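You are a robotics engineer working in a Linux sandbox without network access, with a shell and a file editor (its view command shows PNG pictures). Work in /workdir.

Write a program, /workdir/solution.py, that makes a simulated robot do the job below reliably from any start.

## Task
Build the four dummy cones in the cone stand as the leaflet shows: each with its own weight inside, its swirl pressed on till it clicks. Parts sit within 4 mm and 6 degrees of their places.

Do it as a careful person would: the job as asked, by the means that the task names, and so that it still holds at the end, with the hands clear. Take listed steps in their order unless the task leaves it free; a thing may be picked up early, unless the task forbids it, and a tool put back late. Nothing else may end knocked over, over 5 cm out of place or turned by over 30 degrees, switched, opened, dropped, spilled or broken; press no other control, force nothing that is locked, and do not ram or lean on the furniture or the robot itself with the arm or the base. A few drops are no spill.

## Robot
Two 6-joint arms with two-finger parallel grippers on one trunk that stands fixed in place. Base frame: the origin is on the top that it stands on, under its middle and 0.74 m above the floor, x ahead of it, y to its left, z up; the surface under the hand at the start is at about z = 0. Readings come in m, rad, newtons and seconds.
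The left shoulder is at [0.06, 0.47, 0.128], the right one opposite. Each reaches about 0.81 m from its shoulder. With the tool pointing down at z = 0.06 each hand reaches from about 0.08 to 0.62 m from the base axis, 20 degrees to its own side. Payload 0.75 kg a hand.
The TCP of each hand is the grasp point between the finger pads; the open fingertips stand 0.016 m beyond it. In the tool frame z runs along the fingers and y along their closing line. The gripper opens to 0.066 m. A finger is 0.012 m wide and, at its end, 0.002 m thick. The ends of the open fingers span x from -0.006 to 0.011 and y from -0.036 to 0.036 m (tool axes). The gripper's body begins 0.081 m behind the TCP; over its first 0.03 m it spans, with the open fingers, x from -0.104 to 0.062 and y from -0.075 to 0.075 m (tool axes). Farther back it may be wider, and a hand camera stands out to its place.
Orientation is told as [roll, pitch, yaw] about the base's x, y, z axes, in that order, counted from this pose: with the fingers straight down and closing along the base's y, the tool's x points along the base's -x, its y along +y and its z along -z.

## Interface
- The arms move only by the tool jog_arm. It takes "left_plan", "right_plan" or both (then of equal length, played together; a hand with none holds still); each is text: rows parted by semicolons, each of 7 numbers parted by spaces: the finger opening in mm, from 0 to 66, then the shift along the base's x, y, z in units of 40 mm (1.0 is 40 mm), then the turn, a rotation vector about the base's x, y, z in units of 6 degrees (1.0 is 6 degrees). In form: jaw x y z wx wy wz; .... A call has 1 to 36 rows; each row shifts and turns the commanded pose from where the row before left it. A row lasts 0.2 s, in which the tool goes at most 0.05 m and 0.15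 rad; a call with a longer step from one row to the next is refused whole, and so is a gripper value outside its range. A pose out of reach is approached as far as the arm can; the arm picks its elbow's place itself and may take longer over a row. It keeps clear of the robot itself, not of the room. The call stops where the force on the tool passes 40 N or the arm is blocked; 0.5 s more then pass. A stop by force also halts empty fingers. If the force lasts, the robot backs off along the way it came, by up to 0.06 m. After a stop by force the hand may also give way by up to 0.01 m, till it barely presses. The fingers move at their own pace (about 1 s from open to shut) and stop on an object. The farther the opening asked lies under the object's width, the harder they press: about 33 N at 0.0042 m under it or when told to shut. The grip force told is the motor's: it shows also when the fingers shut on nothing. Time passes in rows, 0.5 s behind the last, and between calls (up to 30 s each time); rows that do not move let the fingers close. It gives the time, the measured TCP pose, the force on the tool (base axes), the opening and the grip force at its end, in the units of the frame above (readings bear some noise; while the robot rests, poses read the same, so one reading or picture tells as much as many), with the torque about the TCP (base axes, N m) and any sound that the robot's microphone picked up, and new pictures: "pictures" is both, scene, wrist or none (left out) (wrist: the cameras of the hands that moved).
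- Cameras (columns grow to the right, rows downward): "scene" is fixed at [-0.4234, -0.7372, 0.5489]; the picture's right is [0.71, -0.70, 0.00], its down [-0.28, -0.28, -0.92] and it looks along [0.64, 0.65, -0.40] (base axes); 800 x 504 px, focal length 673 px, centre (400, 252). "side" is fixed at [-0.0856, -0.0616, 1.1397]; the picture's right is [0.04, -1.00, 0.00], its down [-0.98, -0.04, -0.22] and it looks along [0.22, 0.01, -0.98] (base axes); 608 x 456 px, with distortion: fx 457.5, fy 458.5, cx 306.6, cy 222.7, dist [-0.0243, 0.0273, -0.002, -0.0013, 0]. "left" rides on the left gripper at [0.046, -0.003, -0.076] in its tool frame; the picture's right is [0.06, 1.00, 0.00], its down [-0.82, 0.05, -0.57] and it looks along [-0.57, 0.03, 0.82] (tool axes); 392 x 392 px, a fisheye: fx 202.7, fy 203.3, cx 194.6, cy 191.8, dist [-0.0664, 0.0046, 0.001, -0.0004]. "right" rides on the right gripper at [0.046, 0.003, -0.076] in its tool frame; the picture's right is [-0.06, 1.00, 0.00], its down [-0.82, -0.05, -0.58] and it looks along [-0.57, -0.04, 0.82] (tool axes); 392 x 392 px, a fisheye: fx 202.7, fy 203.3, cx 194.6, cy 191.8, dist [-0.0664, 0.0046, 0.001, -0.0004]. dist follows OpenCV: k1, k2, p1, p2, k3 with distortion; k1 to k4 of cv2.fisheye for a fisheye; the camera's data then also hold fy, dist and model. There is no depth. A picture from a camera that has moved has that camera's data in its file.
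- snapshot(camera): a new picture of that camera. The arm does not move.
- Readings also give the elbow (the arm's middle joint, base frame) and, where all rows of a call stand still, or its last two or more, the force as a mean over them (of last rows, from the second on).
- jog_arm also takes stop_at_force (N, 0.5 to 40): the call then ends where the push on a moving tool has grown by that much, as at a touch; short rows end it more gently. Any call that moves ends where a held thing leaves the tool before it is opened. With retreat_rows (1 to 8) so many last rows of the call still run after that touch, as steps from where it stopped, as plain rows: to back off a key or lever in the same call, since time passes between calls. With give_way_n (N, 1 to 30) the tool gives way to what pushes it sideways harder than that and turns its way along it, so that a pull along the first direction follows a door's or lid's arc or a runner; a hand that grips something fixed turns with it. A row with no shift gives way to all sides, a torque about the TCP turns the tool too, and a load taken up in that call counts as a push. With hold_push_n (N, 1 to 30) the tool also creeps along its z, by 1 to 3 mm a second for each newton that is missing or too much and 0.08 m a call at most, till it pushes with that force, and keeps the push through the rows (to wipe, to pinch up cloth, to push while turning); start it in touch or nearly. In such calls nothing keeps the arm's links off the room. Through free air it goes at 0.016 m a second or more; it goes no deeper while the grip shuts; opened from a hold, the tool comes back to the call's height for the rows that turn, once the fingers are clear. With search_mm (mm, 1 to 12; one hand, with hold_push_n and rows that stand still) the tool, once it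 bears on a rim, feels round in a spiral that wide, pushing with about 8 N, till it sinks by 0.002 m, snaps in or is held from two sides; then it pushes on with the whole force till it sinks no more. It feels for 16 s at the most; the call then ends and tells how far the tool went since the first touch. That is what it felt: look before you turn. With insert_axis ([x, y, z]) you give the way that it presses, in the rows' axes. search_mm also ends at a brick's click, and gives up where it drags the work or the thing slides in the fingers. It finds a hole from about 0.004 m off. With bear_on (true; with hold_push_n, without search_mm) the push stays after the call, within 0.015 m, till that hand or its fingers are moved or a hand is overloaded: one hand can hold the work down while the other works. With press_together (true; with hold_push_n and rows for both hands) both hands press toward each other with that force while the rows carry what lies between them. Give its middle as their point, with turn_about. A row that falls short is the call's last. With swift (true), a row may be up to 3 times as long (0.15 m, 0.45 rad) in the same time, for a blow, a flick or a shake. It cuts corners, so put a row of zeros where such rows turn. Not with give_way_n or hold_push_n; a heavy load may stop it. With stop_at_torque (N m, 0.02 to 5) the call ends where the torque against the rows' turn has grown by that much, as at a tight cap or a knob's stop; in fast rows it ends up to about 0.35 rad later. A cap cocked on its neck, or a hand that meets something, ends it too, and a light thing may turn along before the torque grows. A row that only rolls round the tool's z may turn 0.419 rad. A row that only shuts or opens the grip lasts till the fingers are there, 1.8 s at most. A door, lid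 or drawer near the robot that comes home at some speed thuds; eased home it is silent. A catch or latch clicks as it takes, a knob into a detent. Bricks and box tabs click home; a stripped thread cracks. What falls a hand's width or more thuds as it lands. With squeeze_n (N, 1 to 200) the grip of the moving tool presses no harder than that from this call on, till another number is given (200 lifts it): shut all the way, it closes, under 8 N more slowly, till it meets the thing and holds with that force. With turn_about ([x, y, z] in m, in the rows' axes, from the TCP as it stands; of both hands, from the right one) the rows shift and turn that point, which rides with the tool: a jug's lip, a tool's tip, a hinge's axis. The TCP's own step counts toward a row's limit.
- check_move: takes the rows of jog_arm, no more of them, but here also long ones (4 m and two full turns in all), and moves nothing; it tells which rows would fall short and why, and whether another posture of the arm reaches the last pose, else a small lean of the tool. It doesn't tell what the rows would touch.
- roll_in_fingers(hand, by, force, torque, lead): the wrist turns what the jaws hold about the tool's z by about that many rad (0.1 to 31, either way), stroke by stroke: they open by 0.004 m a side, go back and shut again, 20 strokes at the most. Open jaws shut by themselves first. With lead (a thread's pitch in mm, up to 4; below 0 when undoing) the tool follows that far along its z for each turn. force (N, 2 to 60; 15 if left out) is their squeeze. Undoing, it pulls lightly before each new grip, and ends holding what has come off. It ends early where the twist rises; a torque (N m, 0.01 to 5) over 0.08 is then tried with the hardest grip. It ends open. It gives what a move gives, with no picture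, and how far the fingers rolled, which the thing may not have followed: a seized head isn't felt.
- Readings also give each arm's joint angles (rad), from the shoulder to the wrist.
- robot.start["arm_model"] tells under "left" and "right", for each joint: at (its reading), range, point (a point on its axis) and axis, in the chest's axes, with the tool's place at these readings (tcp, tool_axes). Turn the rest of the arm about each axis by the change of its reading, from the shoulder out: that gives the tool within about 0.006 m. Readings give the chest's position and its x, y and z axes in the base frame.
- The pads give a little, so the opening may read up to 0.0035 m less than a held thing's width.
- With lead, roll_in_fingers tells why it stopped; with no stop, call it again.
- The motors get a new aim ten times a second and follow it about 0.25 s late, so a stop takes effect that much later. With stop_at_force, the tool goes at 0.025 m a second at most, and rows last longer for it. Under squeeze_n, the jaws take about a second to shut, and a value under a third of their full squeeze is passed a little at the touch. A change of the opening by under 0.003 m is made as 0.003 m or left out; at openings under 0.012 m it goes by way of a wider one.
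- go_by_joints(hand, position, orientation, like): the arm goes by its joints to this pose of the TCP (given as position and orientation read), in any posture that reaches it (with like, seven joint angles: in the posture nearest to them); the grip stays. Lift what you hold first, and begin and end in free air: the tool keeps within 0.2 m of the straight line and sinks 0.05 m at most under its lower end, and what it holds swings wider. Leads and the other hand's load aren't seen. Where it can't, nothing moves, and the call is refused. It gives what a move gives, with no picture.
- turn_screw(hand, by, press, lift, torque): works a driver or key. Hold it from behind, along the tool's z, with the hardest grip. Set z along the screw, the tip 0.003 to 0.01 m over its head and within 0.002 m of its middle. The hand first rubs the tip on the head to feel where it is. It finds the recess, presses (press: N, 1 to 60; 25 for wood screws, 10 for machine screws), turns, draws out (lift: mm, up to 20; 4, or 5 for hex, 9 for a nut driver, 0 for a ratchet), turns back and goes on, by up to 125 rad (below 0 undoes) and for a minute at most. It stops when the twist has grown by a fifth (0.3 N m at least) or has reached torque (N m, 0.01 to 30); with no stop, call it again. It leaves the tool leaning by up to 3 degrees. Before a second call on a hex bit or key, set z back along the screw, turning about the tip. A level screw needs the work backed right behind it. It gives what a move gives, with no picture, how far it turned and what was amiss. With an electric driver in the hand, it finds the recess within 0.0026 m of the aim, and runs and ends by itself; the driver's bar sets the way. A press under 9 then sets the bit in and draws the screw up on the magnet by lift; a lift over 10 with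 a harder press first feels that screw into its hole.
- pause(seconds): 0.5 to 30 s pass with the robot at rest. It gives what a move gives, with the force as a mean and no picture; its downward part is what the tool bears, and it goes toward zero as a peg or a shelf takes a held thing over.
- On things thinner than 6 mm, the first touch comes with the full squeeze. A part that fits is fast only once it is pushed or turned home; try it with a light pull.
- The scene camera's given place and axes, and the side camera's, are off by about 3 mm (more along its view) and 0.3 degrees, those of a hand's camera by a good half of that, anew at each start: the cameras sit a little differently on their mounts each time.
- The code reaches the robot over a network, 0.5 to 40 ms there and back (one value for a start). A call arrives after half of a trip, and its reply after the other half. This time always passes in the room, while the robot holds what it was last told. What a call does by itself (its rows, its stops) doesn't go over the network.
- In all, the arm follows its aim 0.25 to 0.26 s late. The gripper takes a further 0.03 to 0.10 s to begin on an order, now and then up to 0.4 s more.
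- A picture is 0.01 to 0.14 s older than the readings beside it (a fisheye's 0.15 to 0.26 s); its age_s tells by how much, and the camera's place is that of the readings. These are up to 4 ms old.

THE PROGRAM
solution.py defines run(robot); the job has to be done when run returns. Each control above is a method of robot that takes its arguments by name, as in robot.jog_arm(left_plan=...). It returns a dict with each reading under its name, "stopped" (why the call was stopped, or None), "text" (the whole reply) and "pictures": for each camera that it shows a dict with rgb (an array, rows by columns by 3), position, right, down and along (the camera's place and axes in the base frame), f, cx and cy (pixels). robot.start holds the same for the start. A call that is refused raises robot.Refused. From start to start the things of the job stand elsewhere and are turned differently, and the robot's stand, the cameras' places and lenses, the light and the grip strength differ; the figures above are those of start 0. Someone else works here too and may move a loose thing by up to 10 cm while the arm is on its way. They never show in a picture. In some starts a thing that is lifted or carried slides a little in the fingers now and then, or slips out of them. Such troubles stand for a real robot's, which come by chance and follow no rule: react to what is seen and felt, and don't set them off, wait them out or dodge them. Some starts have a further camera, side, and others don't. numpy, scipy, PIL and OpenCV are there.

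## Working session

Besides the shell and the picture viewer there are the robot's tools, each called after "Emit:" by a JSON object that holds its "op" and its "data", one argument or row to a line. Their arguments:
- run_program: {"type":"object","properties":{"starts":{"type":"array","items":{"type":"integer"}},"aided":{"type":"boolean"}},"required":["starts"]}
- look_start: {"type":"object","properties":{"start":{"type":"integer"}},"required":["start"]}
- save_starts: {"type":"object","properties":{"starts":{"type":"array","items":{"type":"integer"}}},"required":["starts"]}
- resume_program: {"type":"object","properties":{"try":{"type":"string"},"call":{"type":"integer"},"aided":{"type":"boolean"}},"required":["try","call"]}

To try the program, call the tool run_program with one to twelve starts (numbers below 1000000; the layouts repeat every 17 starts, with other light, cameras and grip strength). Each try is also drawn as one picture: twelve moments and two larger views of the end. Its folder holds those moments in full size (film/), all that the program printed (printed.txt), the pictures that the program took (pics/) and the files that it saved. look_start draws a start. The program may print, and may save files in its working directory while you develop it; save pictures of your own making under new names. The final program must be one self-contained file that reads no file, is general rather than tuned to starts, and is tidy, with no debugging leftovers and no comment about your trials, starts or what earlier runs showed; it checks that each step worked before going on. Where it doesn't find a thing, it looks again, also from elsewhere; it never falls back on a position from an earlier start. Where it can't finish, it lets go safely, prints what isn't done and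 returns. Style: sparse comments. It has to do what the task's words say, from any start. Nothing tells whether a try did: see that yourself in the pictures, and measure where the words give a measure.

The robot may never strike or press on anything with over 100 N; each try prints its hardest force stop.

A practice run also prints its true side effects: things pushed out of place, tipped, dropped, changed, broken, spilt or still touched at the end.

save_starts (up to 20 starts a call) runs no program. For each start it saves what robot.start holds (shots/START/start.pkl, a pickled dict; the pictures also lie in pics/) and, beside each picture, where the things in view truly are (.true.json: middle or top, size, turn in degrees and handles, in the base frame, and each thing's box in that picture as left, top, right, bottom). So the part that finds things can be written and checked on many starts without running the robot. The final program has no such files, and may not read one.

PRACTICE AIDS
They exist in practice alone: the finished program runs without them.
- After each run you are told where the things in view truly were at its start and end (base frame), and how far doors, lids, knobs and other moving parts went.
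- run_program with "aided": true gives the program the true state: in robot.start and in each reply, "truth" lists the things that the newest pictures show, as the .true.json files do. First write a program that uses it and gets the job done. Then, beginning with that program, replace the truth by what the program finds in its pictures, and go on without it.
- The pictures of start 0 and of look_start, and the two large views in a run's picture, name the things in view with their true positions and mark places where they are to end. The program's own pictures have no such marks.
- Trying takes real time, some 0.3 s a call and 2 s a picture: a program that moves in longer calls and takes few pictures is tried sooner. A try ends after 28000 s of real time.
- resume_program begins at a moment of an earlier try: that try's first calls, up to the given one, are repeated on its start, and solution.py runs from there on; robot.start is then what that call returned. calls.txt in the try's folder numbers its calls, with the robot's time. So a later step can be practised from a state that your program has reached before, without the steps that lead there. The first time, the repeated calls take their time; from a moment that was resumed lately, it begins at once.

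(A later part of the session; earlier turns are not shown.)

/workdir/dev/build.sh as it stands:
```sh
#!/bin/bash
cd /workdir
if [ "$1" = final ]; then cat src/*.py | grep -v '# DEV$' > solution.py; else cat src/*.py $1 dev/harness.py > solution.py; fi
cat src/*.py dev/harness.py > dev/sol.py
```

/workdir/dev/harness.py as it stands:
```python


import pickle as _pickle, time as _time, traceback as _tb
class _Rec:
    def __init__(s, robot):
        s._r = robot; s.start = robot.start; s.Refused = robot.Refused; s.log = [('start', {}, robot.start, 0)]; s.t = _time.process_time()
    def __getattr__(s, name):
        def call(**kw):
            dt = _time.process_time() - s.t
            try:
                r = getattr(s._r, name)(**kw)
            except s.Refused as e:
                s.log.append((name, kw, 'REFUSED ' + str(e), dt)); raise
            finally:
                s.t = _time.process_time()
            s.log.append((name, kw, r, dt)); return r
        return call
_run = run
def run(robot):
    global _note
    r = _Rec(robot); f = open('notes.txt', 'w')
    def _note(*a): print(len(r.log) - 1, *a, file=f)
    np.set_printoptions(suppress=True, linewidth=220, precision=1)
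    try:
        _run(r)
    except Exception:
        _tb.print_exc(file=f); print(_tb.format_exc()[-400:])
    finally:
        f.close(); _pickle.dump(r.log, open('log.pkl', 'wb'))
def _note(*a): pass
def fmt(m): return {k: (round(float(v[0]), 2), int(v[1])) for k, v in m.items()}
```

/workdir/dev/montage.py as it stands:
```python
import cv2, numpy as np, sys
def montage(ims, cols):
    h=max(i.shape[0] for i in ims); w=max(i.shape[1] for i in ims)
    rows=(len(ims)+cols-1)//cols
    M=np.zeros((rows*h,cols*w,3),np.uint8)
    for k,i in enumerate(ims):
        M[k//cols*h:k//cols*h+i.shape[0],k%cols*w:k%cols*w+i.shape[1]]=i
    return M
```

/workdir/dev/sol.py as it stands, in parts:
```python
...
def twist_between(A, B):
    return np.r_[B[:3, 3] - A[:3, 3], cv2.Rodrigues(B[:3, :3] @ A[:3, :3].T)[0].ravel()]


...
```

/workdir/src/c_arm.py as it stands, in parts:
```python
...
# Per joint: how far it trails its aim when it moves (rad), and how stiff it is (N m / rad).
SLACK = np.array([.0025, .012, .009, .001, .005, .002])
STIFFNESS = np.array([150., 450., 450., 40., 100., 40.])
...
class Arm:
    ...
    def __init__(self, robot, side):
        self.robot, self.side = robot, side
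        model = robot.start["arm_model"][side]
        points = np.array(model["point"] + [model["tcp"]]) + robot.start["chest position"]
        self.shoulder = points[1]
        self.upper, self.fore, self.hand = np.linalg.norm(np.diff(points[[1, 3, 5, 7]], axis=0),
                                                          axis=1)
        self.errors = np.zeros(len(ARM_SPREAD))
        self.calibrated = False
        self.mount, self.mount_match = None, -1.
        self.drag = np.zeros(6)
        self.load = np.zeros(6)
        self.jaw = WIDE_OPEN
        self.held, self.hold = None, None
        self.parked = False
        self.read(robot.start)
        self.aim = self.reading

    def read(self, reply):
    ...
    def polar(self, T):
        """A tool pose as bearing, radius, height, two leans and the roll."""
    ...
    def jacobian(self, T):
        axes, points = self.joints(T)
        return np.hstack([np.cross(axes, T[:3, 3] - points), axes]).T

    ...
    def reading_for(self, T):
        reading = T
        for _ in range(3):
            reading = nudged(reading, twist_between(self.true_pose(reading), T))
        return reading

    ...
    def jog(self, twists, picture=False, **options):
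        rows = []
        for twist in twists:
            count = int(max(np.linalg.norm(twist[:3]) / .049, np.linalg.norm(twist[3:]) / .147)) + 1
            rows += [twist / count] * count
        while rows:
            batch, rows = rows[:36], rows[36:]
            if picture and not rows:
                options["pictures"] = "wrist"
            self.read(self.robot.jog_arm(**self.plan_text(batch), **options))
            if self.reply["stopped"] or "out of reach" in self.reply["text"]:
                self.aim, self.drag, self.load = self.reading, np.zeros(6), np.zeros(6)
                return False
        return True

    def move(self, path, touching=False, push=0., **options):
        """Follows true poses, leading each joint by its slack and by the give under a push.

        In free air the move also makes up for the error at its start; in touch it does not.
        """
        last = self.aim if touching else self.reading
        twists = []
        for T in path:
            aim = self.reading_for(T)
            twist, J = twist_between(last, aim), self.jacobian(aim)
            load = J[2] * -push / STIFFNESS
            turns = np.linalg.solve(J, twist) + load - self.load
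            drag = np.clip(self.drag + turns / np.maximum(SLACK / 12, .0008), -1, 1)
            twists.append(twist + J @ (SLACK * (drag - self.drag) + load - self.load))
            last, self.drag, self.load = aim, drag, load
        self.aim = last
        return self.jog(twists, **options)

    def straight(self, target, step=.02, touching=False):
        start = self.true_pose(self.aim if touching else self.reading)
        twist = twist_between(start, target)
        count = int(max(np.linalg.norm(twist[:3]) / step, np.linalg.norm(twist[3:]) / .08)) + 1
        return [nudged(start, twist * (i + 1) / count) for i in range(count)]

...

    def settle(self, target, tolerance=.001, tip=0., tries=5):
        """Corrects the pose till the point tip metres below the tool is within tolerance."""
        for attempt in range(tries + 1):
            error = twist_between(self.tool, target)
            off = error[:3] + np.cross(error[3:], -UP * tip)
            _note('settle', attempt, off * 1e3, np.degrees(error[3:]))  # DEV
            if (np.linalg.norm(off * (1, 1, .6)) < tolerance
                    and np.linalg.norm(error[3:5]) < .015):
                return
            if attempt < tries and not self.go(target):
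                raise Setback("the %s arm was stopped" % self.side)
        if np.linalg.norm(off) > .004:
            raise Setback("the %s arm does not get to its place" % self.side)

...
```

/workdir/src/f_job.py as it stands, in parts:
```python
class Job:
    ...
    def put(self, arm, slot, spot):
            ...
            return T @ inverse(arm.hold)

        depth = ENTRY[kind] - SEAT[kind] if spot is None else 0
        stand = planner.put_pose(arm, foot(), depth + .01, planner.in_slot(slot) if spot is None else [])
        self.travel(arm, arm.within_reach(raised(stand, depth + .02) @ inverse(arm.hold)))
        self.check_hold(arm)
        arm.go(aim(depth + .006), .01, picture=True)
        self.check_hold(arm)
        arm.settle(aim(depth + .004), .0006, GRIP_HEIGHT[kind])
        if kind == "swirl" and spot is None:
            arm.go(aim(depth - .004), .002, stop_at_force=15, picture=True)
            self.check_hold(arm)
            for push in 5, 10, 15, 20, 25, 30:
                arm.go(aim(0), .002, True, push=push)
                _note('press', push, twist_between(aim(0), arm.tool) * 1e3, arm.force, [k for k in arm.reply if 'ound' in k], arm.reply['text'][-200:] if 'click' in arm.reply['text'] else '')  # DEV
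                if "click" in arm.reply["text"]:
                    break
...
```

View /workdir/v/a.png

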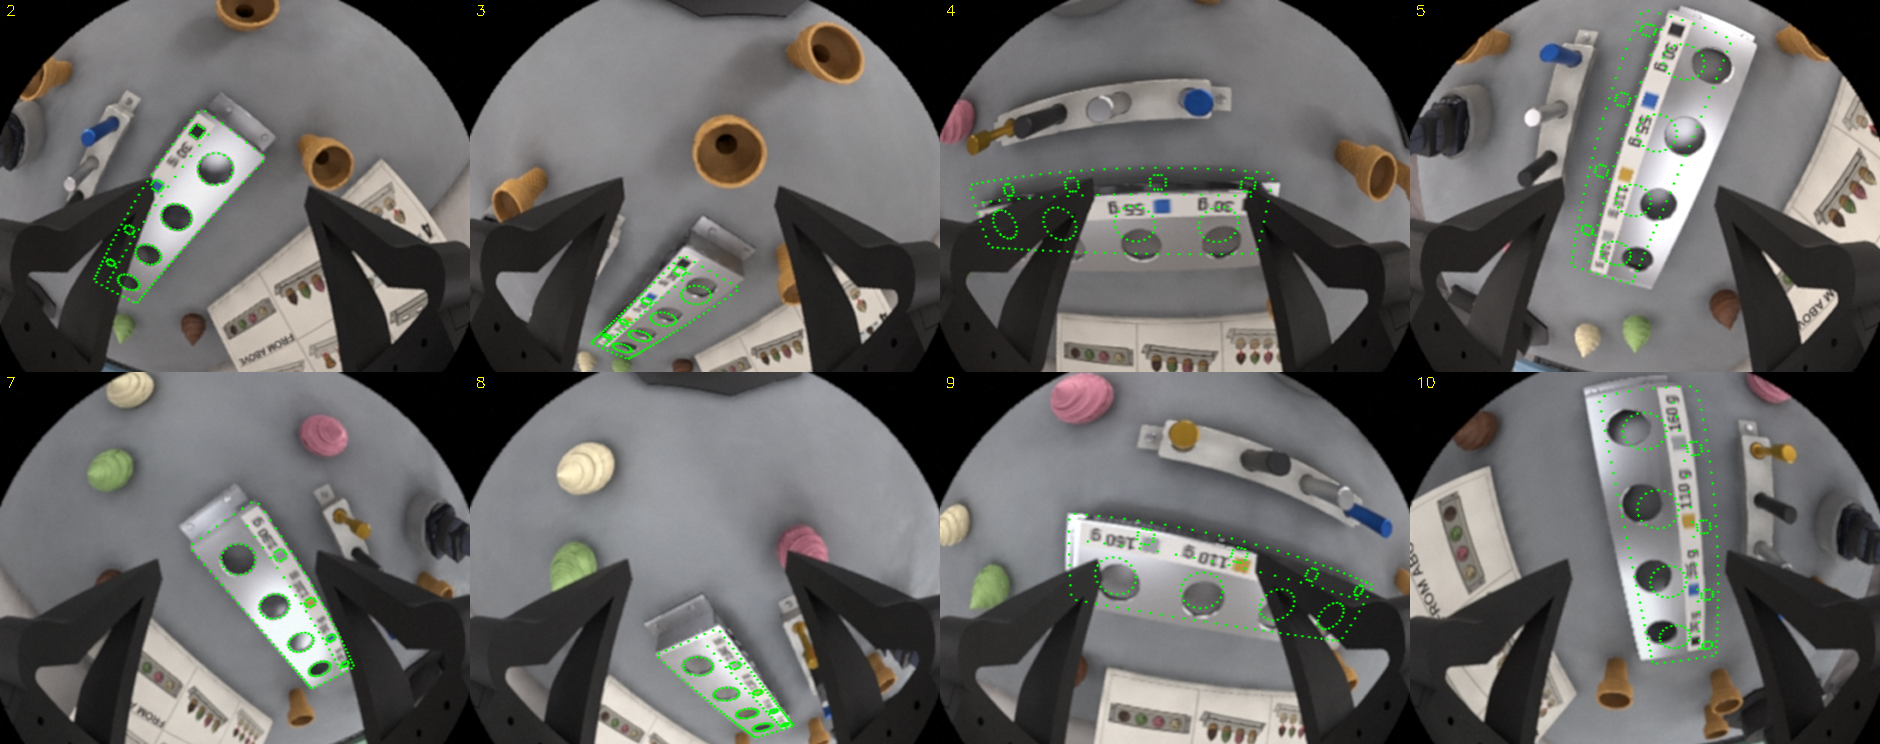

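```bash
cd /workdir; python3 - <<'EOF'
p='/workdir/src/c_arm.py'; s=open(p).read()
s=s.replace('''SLACK = np.array([.0025, .012, .009, .001, .005, .002])''','''SLACK = np.array([.002, .007, .004, .0015, .004, .003])
SLACK_PER_METRE = np.array([0, .027, 0, 0, 0, 0])''')
s=s.replace("self.drag = np.zeros(6)","self.lead = np.zeros(6)").replace("self.aim, self.drag, self.load =","self.aim, self.lead, self.load =")
s=s.replace('''            rows += [twist / count] * count
        while rows:''','''            rows += [twist / count] * count
        rows += [np.zeros(6)] * (2 if picture else 0)
        while rows:''')
a=s.index("        last = self.aim if touching"); b=s.index("    def straight(")
s=s[:a]+'''        last = self.aim if touching else self.reading
        twists = []
        for T in path:
            aim = self.reading_for(T)
            twist, J = twist_between(last, aim), self.jacobian(aim)
            slack, load = SLACK + SLACK_PER_METRE * self.polar(aim)[1], J[2] * -push / STIFFNESS
            turns = np.linalg.solve(J, twist) + load - self.load
            lead = np.clip(self.lead + slack * (turns / .0018) ** 3, -slack, slack)
            twists.append(twist + J @ (lead - self.lead + load - self.load))
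            last, self.lead, self.load = aim, lead, load
        self.aim = last
        return self.jog(twists, **options)

'''+s[b:]
open(p,'w').write(s)
EOF
sed -i 's/tip=0., tries=5/tip=0., tries=6/' src/c_arm.py; sed -i 's/arm.settle(aim(depth + .004), .0006/arm.settle(aim(depth + .004), .0008/' src/f_job.py; bash dev/build.sh
```

```text
(no output)
```

Emit:
{"op": "run_program", "data": {
  "starts": [4,5,6],
  "aided": true
}}

```text
start 4: the program ran to its end; ended at 476 s after 268 calls; force stops 0; side effects: none; picture: runs/009_start4/film.png
truly, at the start (base frame, m): dummy cone middle [0.342, 0.272, 0.038], turned -141.0 degrees; ballast weight middle [0.205, 0.02, 0.044], turned -90.0 degrees; dummy cone middle [0.25, 0.397, 0.038], turned 72.0 degrees; ballast weight middle [0.205, 0.14, 0.044], turned -90.0 degrees; dummy cone middle [0.337, 0.423, 0.038], turned 113.0 degrees; ballast weight middle [0.205, -0.04, 0.044], turned -90.0 degrees; dummy cone middle [0.123, 0.18, 0.038], turned -23.0 degrees; ballast weight middle [0.205, 0.08, 0.044], turned -90.0 degrees; dummy swirl middle [0.434, -0.152, 0.035], turned 179.0 degrees; dummy swirl middle [0.346, -0.239, 0.035], turned -133.0 degrees; dummy swirl middle [0.44, 0.112, 0.035], turned 75.0 degrees; dummy swirl middle [0.342, -0.363, 0.035], turned 31.0 degrees; leaflet middle [0.591, 0.071, 0.133], turned -88.0 degrees
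truly, at the end (base frame, m): dummy cone middle [0.34, 0.01, 0.043], turned -169.0 degrees; ballast weight middle [0.34, 0.17, 0.049], turned -60.0 degrees; dummy cone middle [0.339, 0.17, 0.043], turned 41.0 degrees; ballast weight middle [0.34, 0.091, 0.049], turned -91.0 degrees; dummy cone middle [0.34, 0.09, 0.043], turned 68.0 degrees; ballast weight middle [0.34, 0.01, 0.049], turned -74.0 degrees; dummy cone middle [0.34, -0.069, 0.043], turned -8.0 degrees; ballast weight middle [0.34, -0.069, 0.049], turned -106.0 degrees; dummy swirl middle [0.339, 0.17, 0.108], turned -122.0 degrees; dummy swirl middle [0.34, 0.09, 0.108], turned -118.0 degrees; dummy swirl middle [0.34, 0.01, 0.108], turned 45.0 degrees; dummy swirl middle [0.34, -0.069, 0.108], turned 74.0 degrees; leaflet middle [0.591, 0.071, 0.133], turned -88.0 degrees

start 5: the program ran to its end; ended at 416 s after 238 calls; force stops 0; side effects: dc swirl is still touched; picture: runs/009_start5/film.png
truly, at the start (base frame, m): dummy cone middle [0.088, 0.073, 0.038], turned -46.0 degrees; ballast weight middle [0.205, -0.03, 0.044], turned -90.0 degrees; dummy cone middle [0.165, 0.204, 0.038], turned -77.0 degrees; ballast weight middle [0.205, 0.09, 0.044], turned -90.0 degrees; dummy cone middle [0.421, 0.297, 0.038], turned -147.0 degrees; ballast weight middle [0.205, -0.09, 0.044], turned -90.0 degrees; dummy cone middle [0.014, 0.208, 0.038], turned 134.0 degrees; ballast weight middle [0.205, 0.03, 0.044], turned -90.0 degrees; dummy swirl middle [0.417, -0.12, 0.035], turned 4.0 degrees; dummy swirl middle [0.302, -0.261, 0.035], turned -148.0 degrees; dummy swirl middle [0.195, -0.272, 0.035], turned -173.0 degrees; dummy swirl middle [0.079, -0.115, 0.035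], turned 100.0 degrees; leaflet middle [0.582, 0.028, 0.133], turned -92.0 degrees
truly, at the end (base frame, m): dummy cone middle [0.34, -0.041, 0.043], turned -61.0 degrees; ballast weight middle [0.34, 0.121, 0.049], turned -57.0 degrees; dummy cone middle [0.34, 0.121, 0.043], turned -47.0 degrees; ballast weight middle [0.34, 0.04, 0.049], turned -73.0 degrees; dummy cone middle [0.34, -0.119, 0.043], turned -174.0 degrees; ballast weight middle [0.339, -0.041, 0.049], turned -106.0 degrees; dummy cone middle [0.34, 0.04, 0.043], turned -176.0 degrees; ballast weight middle [0.339, -0.119, 0.049], turned -120.0 degrees; dummy swirl middle [0.34, 0.121, 0.108], turned -72.0 degrees; dummy swirl middle [0.34, 0.04, 0.108], turned -132.0 degrees; dummy swirl middle [0.342, -0.038, 0.112], turned -176.0 degrees; dummy swirl middle [0.079, -0.115, 0.035], turned 100.0 degrees; leaflet middle [0.582, 0.028, 0.133], turned -92.0 degrees
it_next
    self.put(arm, slot, spot)
    ~~~~~~~~^^^^^^^^^^^^^^^^^
  File "solution.py", line 1288, in put
    arm.settle(aim(depth + .004), .0008, GRIP_HEIGHT[kind])
    ~~~~~~~~~~^^^^^^^^^^^^^^^^^^^^^^^^^^^^^^^^^^^^^^^^^^^^^
  File "solution.py", line 690, in settle
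    raise Setback("the %s arm does not get to its place" % self.side)
<run_path>.Setback: the right arm does not get to its place

start 6: the program ran to its end; ended at 414 s after 237 calls; force stops 0; side effects: none; picture: runs/009_start6/film.png
truly, at the start (base frame, m): dummy cone middle [0.371, 0.211, 0.038], turned 102.0 degrees; ballast weight middle [0.155, -0.03, 0.044], turned -90.0 degrees; dummy cone middle [0.202, 0.404, 0.038], turned -49.0 degrees; ballast weight middle [0.155, 0.09, 0.044], turned -90.0 degrees; dummy cone middle [0.034, 0.11, 0.038], turned 133.0 degrees; ballast weight middle [0.155, -0.09, 0.044], turned -90.0 degrees; dummy cone middle [0.196, 0.279, 0.038], turned 93.0 degrees; ballast weight middle [0.155, 0.03, 0.044], turned -90.0 degrees; dummy swirl middle [0.257, -0.382, 0.035], turned 109.0 degrees; dummy swirl middle [0.118, -0.189, 0.035], turned -140.0 degrees; dummy swirl middle [0.343, -0.308, 0.035], turned -158.0 degrees; dummy swirl middle [0.464, -0.19, 0.035], turned -83.0 degrees; leaflet middle [0.562, 0.074, 0.133], turned -91.0 degrees
truly, at the end (base frame, m): dummy cone middle [0.289, -0.119, 0.043], turned 73.0 degrees; ballast weight middle [0.29, 0.12, 0.049], turned -76.0 degrees; dummy cone middle [0.29, 0.12, 0.043], turned -80.0 degrees; ballast weight middle [0.29, 0.04, 0.049], turned -76.0 degrees; dummy cone middle [0.29, -0.039, 0.043], turned 165.0 degrees; ballast weight middle [0.29, -0.039, 0.049], turned -105.0 degrees; dummy cone middle [0.29, 0.04, 0.043], turned 77.0 degrees; ballast weight middle [0.289, -0.119, 0.049], turned -105.0 degrees; dummy swirl middle [0.29, 0.12, 0.109], turned 153.0 degrees; dummy swirl middle [0.29, 0.04, 0.108], turned -154.0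 degrees; dummy swirl middle [0.343, -0.308, 0.035], turned -158.0 degrees; dummy swirl middle [0.289, -0.119, 0.108], turned -98.0 degrees; leaflet middle [0.575, 0.044, 0.133], turned -94.0 degrees
ext
    self.pick(arm, part, tilt, spin)
    ~~~~~~~~~^^^^^^^^^^^^^^^^^^^^^^^
  File "solution.py", line 1239, in pick
    self.travel(arm, arm.within_reach(grip(hover + .01)))
    ~~~~~~~~~~~^^^^^^^^^^^^^^^^^^^^^^^^^^^^^^^^^^^^^^^^^^
  File "solution.py", line 1169, in travel
    raise Setback("the %s arm was stopped on its way" % arm.side)
<run_path>.Setback: the left arm was stopped on its way
```

```bash
cd /workdir; grep -v -e '^ ' -e Traceback -e route -e choices -e leaflet runs/009_start4/notes.txt | sed 's/  */ /g' | cut -c1-200 | awk 'NR<45 || /PLAN|press|placed|down|hold|grip/' | head -150
```

```text
2 lock left {'stand': (0.86, 190)}
2 rack 0.43 {'stand': (0.86, 189), 'rack': (0.31, 4)}
3 track left True {'stand': (0.87, 185)} [ 0.1 -0. 0. 0.2 -0.3 -0.4]
3 rack 0.5 {'stand': (0.88, 188), 'rack': (1.0, 1)}
4 track left True {'stand': (0.89, 104)} [-0.1 0.1 0. 0.6 0. -0.2]
4 rack 0.75 {'stand': (0.86, 101), 'rack': (0.88, 44)}
4 votes [ 0. 8. 0. 0. 0. 0. 0. 10. 6.5 0. 0. 3.5 0. 0. 9. 0.2]
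5 track left True {'stand': (0.83, 187), 'rack': (0.97, 29)} [-0.3 0. 0. -0.3 0.4 -0.4]
7 lock right {'stand': (0.86, 192), 'rack': (1.0, 1)}
8 track right True {'stand': (0.88, 198), 'rack': (0.0, 0)} [ 0.1 0. -0. -0.3 -0.4 -0.1]
9 track right True {'stand': (0.8, 96), 'rack': (1.0, 37)} [ 0.1 -0.1 0. -0.5 -0.4 -0.2]
10 track right True {'stand': (0.87, 191), 'rack': (1.0, 33)} [-0.2 0. 0.1 -0.2 0.6 0.8]
13 parts [('cone', array([122.3, 181.8, -0.1])), ('cone', array([340.4, 272.6, 0.5])), ('cream', array([ 435. , -147.8, 0.1])), ('pink', array([ 349.1, -234.2, -0.4])), ('green', array([438.8, 114.9, 
13 PLAN cone 3 0.8 left 20 None
14 track left False {'stand': (0.78, 100), 'rack': (0.97, 32)} [-0.2 0. -0.2 -0.3 0.4 0.1]
14 sight cone [121.5 181.3 -0.3] [95. 95. 99.]
14 settle 0 [ -1.3 -2.2 -18.3] [-0.6 0.3 -0.4]
15 settle 1 [ 0.3 -0.5 -0.4] [ 0.2 0. -0.1]
16 track left False {'stand': (0.73, 54), 'rack': (0.94, 17)} [-0.1 -0. -0.2 -0.6 0.2 -0. ]
16 sight cone [121.8 181.2 -0.8] [96. 95. 92.]
16 settle 0 [1.1 0.6 1.9] [ 0.2 -0. 0.3]
17 settle 1 [-0.2 -1.8 0.7] [-0.1 -0.1 -0.1]
18 settle 2 [-0.1 0.5 0.9] [-0.4 -0. -0.2]
19 grip 0.0526
20 put cost 0.49539063361028635
21 track left False {'stand': (0.75, 48), 'rack': (0.0, 0)} [-0.1 0.2 -0.1 0.2 0.2 -0. ]
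21 hold [82. 70.] [-0. 0.2 0.1 0.2 -4.6 -0.1]
22 track left False {'stand': (0.84, 52), 'rack': (0.0, 0)} [-0.1 0.1 -0.1 0.1 0.2 -0.1]
22 hold [85. 72.] [ 0. 0. -0. 0.6 -1.7 -0.2]
22 settle 0 [ 0.5 0.6 -1.9] [ 0.2 -0. -0. ]
23 settle 1 [-0.8 -1.8 2.2] [-0.1 -0.1 -0.1]
24 settle 2 [ 1.2 -1.3 1.8] [-0.4 -0.3 -0. ]
25 settle 3 [-1.1 2. -3.2] [0.3 0.4 0.1]
26 settle 4 [ 0.4 0.9 -1.9] [ 0.2 0.2 -0. ]
27 settle 5 [ 0.8 -1.6 2.9] [-0.1 -0.2 -0. ]
28 settle 6 [ 0.2 -1.9 1.9] [-0.5 -0.5 -0. ]
29 down 31 True [ 2.2 -0.3 -0.1 0.8 -2.8 -0. ] [ 4.2 -7.5 1. ]
30 down 15 True [-0.1 -0.5 0.1 -0.2 -1.1 0. ] [ 3.8 -6.8 1.2]
31 down 2 True [-0.3 0.8 0.3 -2.4 -3.4 0. ] [ 1.3 -2.4 2.2]
32 down -2 True [-0.4 0.2 2.9 -2.5 -3.4 -0. ] [-4.3 7.8 1.2]
34 track left False {'stand': (0.84, 43), 'rack': (0.0, 0)} [-0. 0.1 -0. 0.1 0.1 -0. ]
34 placed cone 3 [100. 87.] [ 0.2 -0.3 1.2 -5.6 -6.3 0. ]
34 PLAN cone 2 0.0 left 5 None
35 track left False {'stand': (0.88, 65), 'rack': (1.0, 23)} [-0. -0.4 0.2 -0.5 0. -0. ]
38 grip 0.0524
40 hold [94. 72.] [ 0.1 0.2 -0.1 1.5 -1.7 -0.1]
41 hold [92. 71.] [ 0. 0. 0.1 1.3 -0.4 -0.1]
43 down 31 True [-0.7 0.9 -0.6 2.2 3.3 -0. ] [ 1.9 -1.3 2.8]
44 down 15 True [ 0.2 -0.7 -0.6 2.1 3.4 0. ] [ 1. -1.4 1.9]
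45 down 2 True [ 0. 0.1 0.6 1.6 2.1 -0. ] [1.8 0.1 2.7]
46 down -2 True [ 0.6 -0.3 3.1 -8.1 -3. -0. ] [ 2.2 -3. 14.9]
48 placed cone 2 [99. 92.] [-0.2 0. 1.4 -1.6 1.1 0. ]
48 PLAN cone 1 0.0 left 0 None
54 grip 0.0525
56 hold [96. 71.] [-0.2 0.2 -0.2 0.4 -0.6 0. ]
57 hold [93. 69.] [-0. 0. 0.1 0.4 0.1 0. ]
59 down 31 True [-1.7 0.5 0.3 -2.6 -0.6 0. ] [ 0.5 -0.6 2.8]
60 down 15 True [-0.1 -0.8 -1.8 4.3 5.7 -0. ] [-1.8 2.1 -0.1]
61 down 2 True [ 0.5 0. 1.3 -1. 0.8 -0. ] [ 0.2 -1.7 1.5]
62 down -2 True [ 0.5 -0.2 2.8 -5.1 -0.2 0. ] [ 1.2 -1.9 13.7]
64 placed cone 1 [92. 85.] [ 0.3 -0.3 1.4 -3.3 1. 0. ]
64 PLAN cone 0 0.0 left 0 None
69 grip 0.0531
71 hold [91. 67.] [ 0.1 0.2 -0.1 0.1 -9.6 0. ]
72 hold [91. 67.] [ 0. 0. -0. 0.1 -0.3 0. ]
74 down 31 True [-0.3 -0.4 1.4 1. -3.1 0. ] [-0.3 0.4 0.3]
75 down 15 True [-0.2 -0.5 1.2 0.9 1.4 -0. ] [ 1.7 -1.2 2.3]
76 down 2 True [ 0.1 0.4 0. -6. -4.4 0. ] [ 0.9 -2.2 3.2]
77 down -2 True [ 0.2 0.3 3. -4.5 -3. -0. ] [-0.7 1. 10.4]
79 placed cone 0 [95. 87.] [-0.2 0.1 1.2 2.8 2.3 0. ]
79 PLAN brass 2 0.2 left 10 None
89 grip 0.0169
91 hold [90. 43.] [-0.6 0.2 2.3 0.2 23.1 -0. ]
92 hold [88. 42.] [-0.4 0.1 0.8 0.5 6.1 -0.1]
96 down 66 True [-0. 0.9 4.7 -4.4 0.6 -0. ] [ 5.5 -8.2 0.8]
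97 down 29 True [ 0.2 1.4 -5.1 2.6 0.2 0. ] [-1.9 3. -1.2]
98 down 2 True [ 0.3 0.7 1.9 3.4 0.8 -0. ] [ 1.3 -1.3 0.9]
99 down -2 True [0.5 0.3 0.6 3.3 0.9 0. ] [ 0.2 -1.7 2.2]
101 placed brass 2 [92. 24.] [ 0.9 -1. -2.9 8.2 7.1 -0. ]
101 PLAN steel 3 0.3 right 10 None
111 grip 0.0171
113 hold [90. 35.] [ 2.3 -0. -0.8 -0.6 -2. 0.1]
114 hold [92. 36.] [ 0.6 -0.1 -1.1 -1. -7.1 0.2]
116 down 66 True [-1. -0.1 -1.6 -8.3 5.8 -0. ] [-0.4 -0.9 -0.9]
117 down 29 True [-0.2 0.3 0. 2.8 -3. 0. ] [ 0.5 1.6 -0.1]
118 down 2 True [-0.5 -0.5 0.6 2.8 -3. -0. ] [-0.1 0.4 1.6]
119 down -2 True [-0.4 -0.3 4.3 5.1 -3.1 -0. ] [-1.6 -2.7 5.9]
121 placed steel 3 [100. 26.] [-0.5 -1.1 4.1 8.5 -5.7 0. ]
121 PLAN blue 1 0.0 left 0 None
127 grip 0.0167
129 hold [95. 35.] [ 1.1 -0.1 -0.4 3.4 -20.3 0.1]
130 hold [100. 37.] [ 0.4 0. -0.7 1.9 -3.6 0. ]
132 down 66 True [-1. -0.4 -0.6 2. 1.7 -0. ] [ 0.2 -0.5 3.2]
133 down 29 True [ 0. 0. -0.9 1.8 2.1 0. ] [0.5 0. 2.4]
134 down 2 True [-0.3 0.6 0.6 -1. 1. -0. ] [ 1.7 -1.1 2.5]
135 down -2 True [ 0.3 -0.1 4. -2.7 -2.2 0. ] [-0.4 0.6 9.7]
137 placed blue 1 [92. 24.] [-0.2 -0.1 2.1 -1.5 -1.9 -0. ]
137 PLAN black 0 0.0 left 0 None
142 grip 0.0165
144 hold [95. 35.] [ 0.9 0.1 0.1 -0.4 -2.6 0. ]
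145 hold [95. 35.] [ 0.8 -0. -1.3 1.5 -5.3 0. ]
147 down 66 True [ 0.8 -0.5 0.8 0.1 2. 0. ] [0.8 0.3 2. ]
148 down 29 True [0. 0.5 0.2 1. 1. 0. ] [ 1.6 -0.2 2.4]
149 down 2 True [ 0.1 0.1 0.7 -3. -2.1 -0. ] [1.7 0. 6.6]
150 down -2 True [ 0.3 -0.3 4.4 -3.2 -9.2 0. ] [ 0. 0.9 17.2]
152 placed black 0 [92. 24.] [ 0. -0. 2. -3.2 1.1 0. ]
152 PLAN cream 0 2.7 right 0 [ 140. -100.]
154 PLAN cream 0 2.7 right 0 [ 140. -100.]
164 grip 0.0532
166 hold [98. 52.] [ 0.3 -0.3 -0. 0.3 9.3 -0. ]
167 hold [96. 52.] [ 0. 0. 0. 0.9 1.8 -0. ]
169 down 0 True [-0.3 0.2 0.8 -0.2 -1. 0. ] [ 0.9 -0.6 4.3]
171 placed cream 0 [100. 70.] [-0.1 0. 1.7 -0.9 -1.8 0. ]
171 PLAN pink 1 1.2 right 25 None
176 grip 0.0529
178 hold [91. 42.] [ 0.4 -0.3 0.1 0.1 23.3 -0.1]
179 hold [93. 43.] [ 0.1 -0.1 -0.2 0.5 14.1 -0.3]
181 hold [87. 33.] [-0.2 0. 0.3 0.1 17.8 -0.1]
182 press 5 [-1.1 -1.6 3.2 -1.7 1.4 0. ] [4.2 9.1 3.8] [] 
183 press 10 [-1.3 -1.6 2.1 -3.5 0.4 -0. ] [-0.8 -1.7 10.9] [] 
184 press 15 [-1.5 -1.9 2. -4.3 1. -0. ] [-0.4 -2.2 12.9] [] 
185 press 20 [-1.5 -2.1 1.8 -4.3 1. 0. ] [ 2.6 4.2 16.4] [] 
186 press 25 [-1.2 -2.3 1.3 -5.1 3.5 0. ] [ 1.3 2. 17.8] [] 
187 press 30 [-1.2 -2.2 1.2 -5.1 3.5 -0. ] [ 4.8 8.3 25.8] [] 
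188 hold [90. 35.] [-0. -0.1 -0.2 0.5 12.8 -0.3]
191 placed pink 1 [99. 67.] [ 0.7 0.2 2.1 -2.8 -9.8 -0. ]
191 PLAN green 2 0.1 left 5 None
198 grip 0.0522
200 hold [90. 44.] [ 0. 0.2 -0.1 -0.1 -3.6 0. ]
201 hold [85. 41.] [ 0. 0. 0.1 0.6 7.6 -0.1]
208 hold [81. 39.] [-0. -0. -0.1 -0.2 0.9 0. ]
209 press 5 [ 0.7 -0.4 2.8 -2.5 -4.6 0. ] [ 1.9 -4.7 16.4] [] 
210 press 10 [ 0.7 -0.4 2.7 -2.4 -6.9 -0. ] [-2.4 1.3 13.6] [] 
211 press 15 [ 0.7 -0.3 2.6 -2.4 -7. -0. ] [ 3.4 -4.7 19.2] [] 
212 press 20 [ 0.6 0.1 2.6 -2.5 -4.8 0. ] [ 4.2 -5.5 21.9] [] 
213 press 25 [ 0.2 1. 1.6 3.7 -1.5 0. ] [-2.1 3.3 15.5] [] 
214 press 30 [ 0.2 1. 1.5 3.7 -1.5 0. ] [ 1.2 -4.3 25.1] [] 
215 hold [86. 42.] [ 0. -0. -0.2 0.3 -7.5 -0. ]
218 placed green 2 [99. 70.] [ 0.8 0.6 4. 1.8 -1. -0. ]
218 PLAN brown 3 0.0 right 0 None
223 grip 0.0524
225 hold [73. 37.] [ 0.4 -0.3 -0.4 -2.3 5. 0. ]
226 hold [60. 30.] [-0.4 -0.2 0.4 0.5 0.5 -0. ]
233 hold [61. 31.] [ 0.3 0. -0.1 0.5 5.7 -0. ]
234 press 5 [ 0.2 1.3 2. 0.9 -6.1 0. ] [ 1.9 3.2 14.3] [] 
235 press 10 [ 0.4 1.3 2. 4.5 -5.9 0. ] [-0.8 -0.7 13.7] [] 
236 press 15 [ 0.3 1.1 1.9 4.5 -5.9 0. ] [ 2.7 3.6 18.6] [] 
237 press 20 [ 0.2 1. 1.9 6.2 -7. 0. ] [-0.2 -0.8 16.6] [] 
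238 press 25 [ 0.2 1. 1.9 4.5 -5.9 -0. ] [ 1.2 1.2 20.1] [] 
239 press 30 [-0.4 0.3 0.8 4.6 -3.7 0. ] [-1.9 -2.6 17.8] [] 
```

View /workdir/runs/009_start6/film.png

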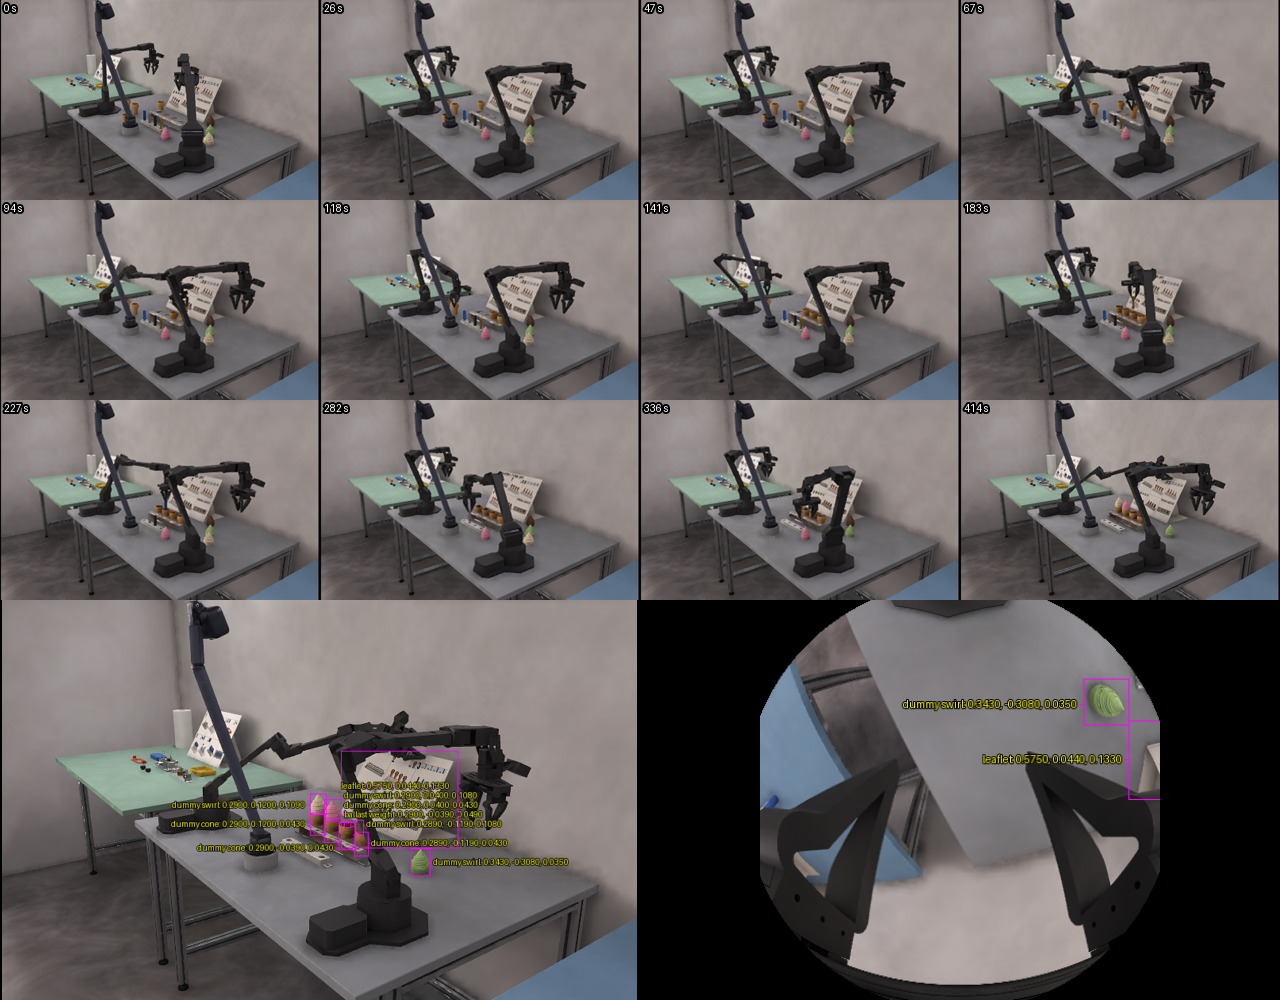

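```bash
cd /workdir; for s in 6 5; do grep -v -e '^ ' -e Traceback -e leaflet runs/009_start$s/notes.txt | sed 's/  */ /g' | cut -c1-200 | tail -n 16; echo; done; grep -h press runs/009_start[56]/notes.txt runs/009_start4/notes.txt| sed 's/  */ /g' | cut -c1-100 | awk 'NR<=30 || NR>48'; cd dev; python3 - <<'EOF'
from lg import *
import collections,re
C=collections.Counter()
for s in 4,5,6:
    L,_=load(f'009_start{s}')
    for i,(n,k,r,d) in enumerate(L):
        for line in r['text'].split('\n'):
            C[re.sub(r'[-\d.]+','#',line)[:150]]+=1
    print(sum(d for *_,d in L))
for k,v in C.items(): print(v,k)
EOF
```

```text
225 press 5 [ 0. -0.2 1.9 2.3 3.9 0. ] [1.1 0.1 5.5] [] 
226 press 10 [0.3 0.2 1.5 5.4 3.2 0. ] [-0.2 0.8 13.3] [] 
227 press 15 [-0. 0.4 1.4 7.1 2.1 -0. ] [ 3.6 5.3 16.9] [] 
228 press 20 [-0.2 0.3 1.3 7. 2.1 -0. ] [ 2.3 3.6 19.1] [] 
229 press 25 [ 0. -0.6 0.2 2.6 2.5 -0. ] [ 2.6 2.9 18.8] [] 
230 press 30 [-0.1 -0.7 0.2 2.6 2.5 -0. ] [ 2.1 2.6 23. ] [] 
231 track right False {'stand': (0.77, 30), 'rack': (0.94, 31)} [ 0.1 -0.1 0.1 -0.2 0. -0.1]
231 hold [47. 23.] [ 0. 0.1 -0.1 0.4 8.6 -0. ]
234 track right False {'stand': (0.84, 43), 'rack': (1.0, 37)} [ 0.1 -0. -0.2 -0.4 -0.3 -0.2]
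234 placed brown 3 [72. 55.] [ 0.6 0.4 0.9 -12.8 -10.2 -0. ]
234 choices [(np.float64(inf), 'left', -20, False, 2)]
234 PLAN green 2 inf left -20 None
234 route 0.19 29 22
235 route 0.31 5 49
237 SETBACK the left arm was stopped on its way
<run_path>.Setback: the left arm was stopped on its way

229 grip 0.0526
230 put cost 0.0005254869317707285
230 route 0.16 32 16
231 track right False {'stand': (0.67, 33), 'rack': (0.95, 36)} [-0.1 -0. 0.2 0.1 0.6 0.1]
231 hold [94. 47.] [ 0.5 -0.1 0.2 0.8 7.6 -0. ]
232 track right False {'stand': (0.76, 37), 'rack': (0.95, 36)} [ 0.2 -0. -0. -0. -0.3 0.1]
232 hold [92. 46.] [-0.1 -0. -0. 0.9 -0.2 -0. ]
232 settle 0 [-1.3 -0.7 -5.7] [-0.4 0.2 0. ]
233 settle 1 [-0.7 -1. -4.7] [-0.7 0.4 -0. ]
234 settle 2 [ 0.3 0.1 -4.7] [-0.3 0.4 -0. ]
235 settle 3 [ 1. -0.2 -4.3] [-0.2 0. 0. ]
236 settle 4 [ 0.5 -1.3 -3.8] [-0.5 0.1 -0. ]
237 settle 5 [0.5 0.4 7.1] [ 0.6 -0.4 -0. ]
238 settle 6 [0.5 1.7 7.2] [ 1. -0.3 -0.2]
238 SETBACK the right arm does not get to its place
<run_path>.Setback: the right arm does not get to its place

196 press 5 [ 0. -0.2 1.6 3.4 -0.3 -0. ] [ 3. 5.8 11.8] [] 
197 press 10 [-0.3 -0.5 1.7 5.4 3.6 0. ] [ 2.5 3.7 13.4] [] 
198 press 15 [-0.3 -1. 1.8 5.3 5.6 -0. ] [ 2.5 4.8 14.3] [] 
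199 press 20 [-0.4 -1.9 2.1 -0.5 10. -0. ] [-0.2 -3.5 14.3] [] 
200 press 25 [-0.1 -2.3 1.1 2. 8.6 -0. ] [ 6. 10.1 21.8] [] 
201 press 30 [-0.2 -2.5 1.2 0.2 9.6 -0. ] [ 2.2 1.5 19. ] [] 
216 press 5 [-0.9 1.1 2.9 -4.5 6.7 -0. ] [3.4 6. 0.5] [] 
217 press 10 [-0.6 0.3 1.6 -6.4 5.6 -0. ] [ 2.9 3.8 15.7] [] 
218 press 15 [-0.5 0.2 1.5 -5.5 5.1 -0. ] [ 3.7 5.6 16.6] [] 
219 press 20 [-0.5 -1. 0.6 -6.4 5.5 0. ] [ 3.9 4.8 20.7] [] 
220 press 25 [-0.5 -1. 0.6 -6.4 5.5 0. ] [ 4.2 5.7 23.8] [] 
221 press 30 [-0.4 -1.1 0.6 -6.3 7.7 0. ] [ 2.3 1.6 21.7] [] 
173 press 5 [-0.1 -1.7 1.4 8. -2.8 0. ] [ 2.3 5.9 13.2] [] 
174 press 10 [-0.2 -2.5 1.4 4.1 1.7 -0. ] [-0.5 -2.9 14.1] [] 
175 press 15 [-0.3 -2.7 1.4 2. 2.1 0. ] [-2.2 -1.7 14.1] [] 
176 press 20 [-0.4 -2.8 1.4 2. 2.1 -0. ] [ 2.9 6.6 18.6] [] 
177 press 25 [-0.4 -2.9 1.3 2.4 3.7 0. ] [ 1.8 5.2 21. ] [] 
178 press 30 [-0.6 -3. 1.2 0.6 5. -0. ] [ 0.3 1.6 22.7] [] 
200 press 5 [-0.3 -0.6 1. -2. 5.8 -0. ] [3.7 8.1 5.4] [] 
201 press 10 [-0.8 -0.4 0.9 -0.2 1.1 -0. ] [ 2.4 4.1 13.8] [] 
202 press 15 [-1.1 -0.3 0.6 -0.2 1.1 -0. ] [ 1.8 2.4 18.3] [] 
203 press 20 [-1.1 -0.4 0.6 -1.9 2.2 0. ] [-1. -4.2 15.6] [] 
204 press 25 [-1. -0.5 0.5 -1.9 2.2 0. ] [ 1.1 1.5 20.7] [] 
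205 press 30 [-1. -0.5 0.5 -1.9 2.1 0. ] [ 0.4 -1.7 21.2] [] 
225 press 5 [ 0. -0.2 1.9 2.3 3.9 0. ] [1.1 0.1 5.5] [] 
226 press 10 [0.3 0.2 1.5 5.4 3.2 0. ] [-0.2 0.8 13.3] [] 
227 press 15 [-0. 0.4 1.4 7.1 2.1 -0. ] [ 3.6 5.3 16.9] [] 
228 press 20 [-0.2 0.3 1.3 7. 2.1 -0. ] [ 2.3 3.6 19.1] [] 
229 press 25 [ 0. -0.6 0.2 2.6 2.5 -0. ] [ 2.6 2.9 18.8] [] 
230 press 30 [-0.1 -0.7 0.2 2.6 2.5 -0. ] [ 2.1 2.6 23. ] [] 
259 press 5 [ 0.2 -0.2 2.7 -0.1 -4.2 -0. ] [ 1.4 -0.2 15.3] [] 
260 press 10 [ 0.1 -0.3 2.6 -1.5 -5.6 -0. ] [ 1.9 -0.5 17.3] [] 
261 press 15 [-0.1 -0.1 2.6 -1.5 -5.6 0. ] [ 1.3 -0.8 18.6] [] 
262 press 20 [-0.3 0. 2.8 -0.1 -4.3 0. ] [ 1.3 -1.2 19.2] [] 
263 press 25 [-0.6 0.7 2. -0.7 -2.1 -0. ] [ 1.9 -1.5 17.2] [] 
264 press 30 [-0.7 0.8 1.9 -0.6 0.7 0. ] [ 4.3 -3.8 26.5] [] 
13.724835064000006
11.85046152900001
12.774083740000009
731 time: #
731 left_position: [#, #, #]
731 left_orientation: [#, #, #]
731 left_wrist_force: [#, #, #]
731 left_ft_torque: [#, #, #]
731 left_grip_width: #
731 left_finger_force: #
731 left_joint angles: [#, #, #, #, #, #, #]
731 left_elbow: [#, #, #]
731 right_position: [#, #, #]
731 right_orientation: [#, #, #]
731 right_wrist_force: [#, #, #]
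731 right_ft_torque: [#, #, #]
731 right_grip_width: #
731 right_finger_force: #
731 right_joint angles: [#, #, #, #, #, #, #]
731 right_elbow: [#, #, #]
731 chest position: [#, #, #]
731 chest axes: [[#, #, #], [#, #, #], [#, #, #]]
327 right joints allow a turn about the tool's z of: [#, #]
276 left_mean force: [#, #, #]
276 right_mean force: [#, #, #]
401 left joints allow a turn about the tool's z of: [#, #]
15 taken
8 heard: snap
1 stopped in row # (right hand): the force on the tool changed by as much as was asked; the commanded pose now lies on the row's line, as far along as t
1 left hand out of reach, approached as far as the arm can: row # (row #: the arm is stretched; short by # m and # rad)
```

```bash
cd /workdir/dev; python3 - <<'EOF'
from lg import *
for s in 4,5,6:
    L,_=load(f'009_start{s}')
    for i,(n,k,r,d) in enumerate(L):
        if 'heard' in r['text']: print(s,i,r.get('heard'))
        if r.get('stopped'): print(s,i,r['stopped'])
EOF
cd ..; grep -e PLAN -e SETBACK -e parts runs/009_start[56]/notes.txt | sed 's/  */ /g;s/array//g' | cut -c1-700
```

```text
4 186 snap
4 213 snap
4 239 snap
4 263 snap
5 200 snap
5 219 snap
6 199 snap
6 199 stopped in row 3 (right hand): the force on the tool changed by as much as was asked; the commanded pose now lies on the row's line, as far along as the tool got
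6 229 snap
runs/009_start5/notes.txt:13 parts [('cone', ([169.8, 202.9, -0.4])), ('cone', ([90.3, 73.6, -0.4])), ('cone', ([434.1, 287.4, 0.1])), ('cream', ([ 420.2, -119.2, 0.5])), ('pink', ([ 306.6, -259.7, 0.1])), ('blue', ([207.9, 91.5, 4. ])), ('steel', ([207.8, 31.5, 4. ])), ('black', ([207.8, -28.5, 4. ])), ('brass', ([207.7, -88.5, 4. ])), ('brown', ([ 82.5, -115. , -1.2])), ('green', ([ 197.9, -270.7, 0.5])), ('cone', ([ 12. , 207.7, 0.1]))]
runs/009_start5/notes.txt:13 PLAN cone 2 0.1 right 5 None
runs/009_start5/notes.txt:33 PLAN cone 3 2.0 left 30 None
runs/009_start5/notes.txt:54 PLAN cone 1 0.0 left 0 None
runs/009_start5/notes.txt:70 PLAN cone 0 0.0 left 0 None
runs/009_start5/notes.txt:93 PLAN brass 2 0.0 right 5 None
runs/009_start5/notes.txt:114 PLAN blue 1 0.0 left 5 None
runs/009_start5/notes.txt:134 PLAN steel 3 0.0 right 0 None
runs/009_start5/notes.txt:152 PLAN black 0 0.0 left 0 None
runs/009_start5/notes.txt:178 PLAN cream 0 2.5 right 30 None
runs/009_start5/notes.txt:205 PLAN pink 1 0.4 right 15 None
runs/009_start5/notes.txt:225 PLAN green 2 0.0 right 0 None
runs/009_start5/notes.txt:238 SETBACK the right arm does not get to its place
runs/009_start6/notes.txt:13 parts [('cone', ([206.2, 285.4, 0.2])), ('cone', ([382.5, 214.8, 0.3])), ('green', ([ 348.4, -303.6, -0.3])), ('brown', ([ 466. , -191.6, -0. ])), ('cone', ([209.9, 410. , -0.4])), ('cone', ([ 48.7, 113.8, 0. ])), ('cream', ([ 258.7, -380.2, 0.6])), ('blue', ([157.5, 90.8, 4. ])), ('steel', ([157.1, 30.8, 4. ])), ('black', ([156.6, -29.2, 4. ])), ('brass', ([156.2, -89.2, 4. ])), ('pink', ([ 120. , -187.2, 0.2]))]
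runs/009_start6/notes.txt:13 PLAN cone 2 0.2 left 10 None
runs/009_start6/notes.txt:26 PLAN cone 3 1.5 left 25 None
runs/009_start6/notes.txt:47 PLAN cone 1 0.0 left 0 None
runs/009_start6/notes.txt:66 PLAN cone 0 0.0 left 0 None
runs/009_start6/notes.txt:82 PLAN brass 2 0.0 right 0 None
runs/009_start6/notes.txt:103 PLAN blue 1 0.0 left 0 None
runs/009_start6/notes.txt:124 PLAN black 0 0.0 left 0 None
runs/009_start6/notes.txt:142 PLAN steel 3 0.0 right 0 None
runs/009_start6/notes.txt:159 PLAN cream 0 1.4 right 25 None
runs/009_start6/notes.txt:182 PLAN pink 1 0.2 right 10 None
runs/009_start6/notes.txt:209 PLAN brown 3 0.1 right 5 None
runs/009_start6/notes.txt:234 PLAN green 2 inf left -20 None
runs/009_start6/notes.txt:237 SETBACK the left arm was stopped on its way
```

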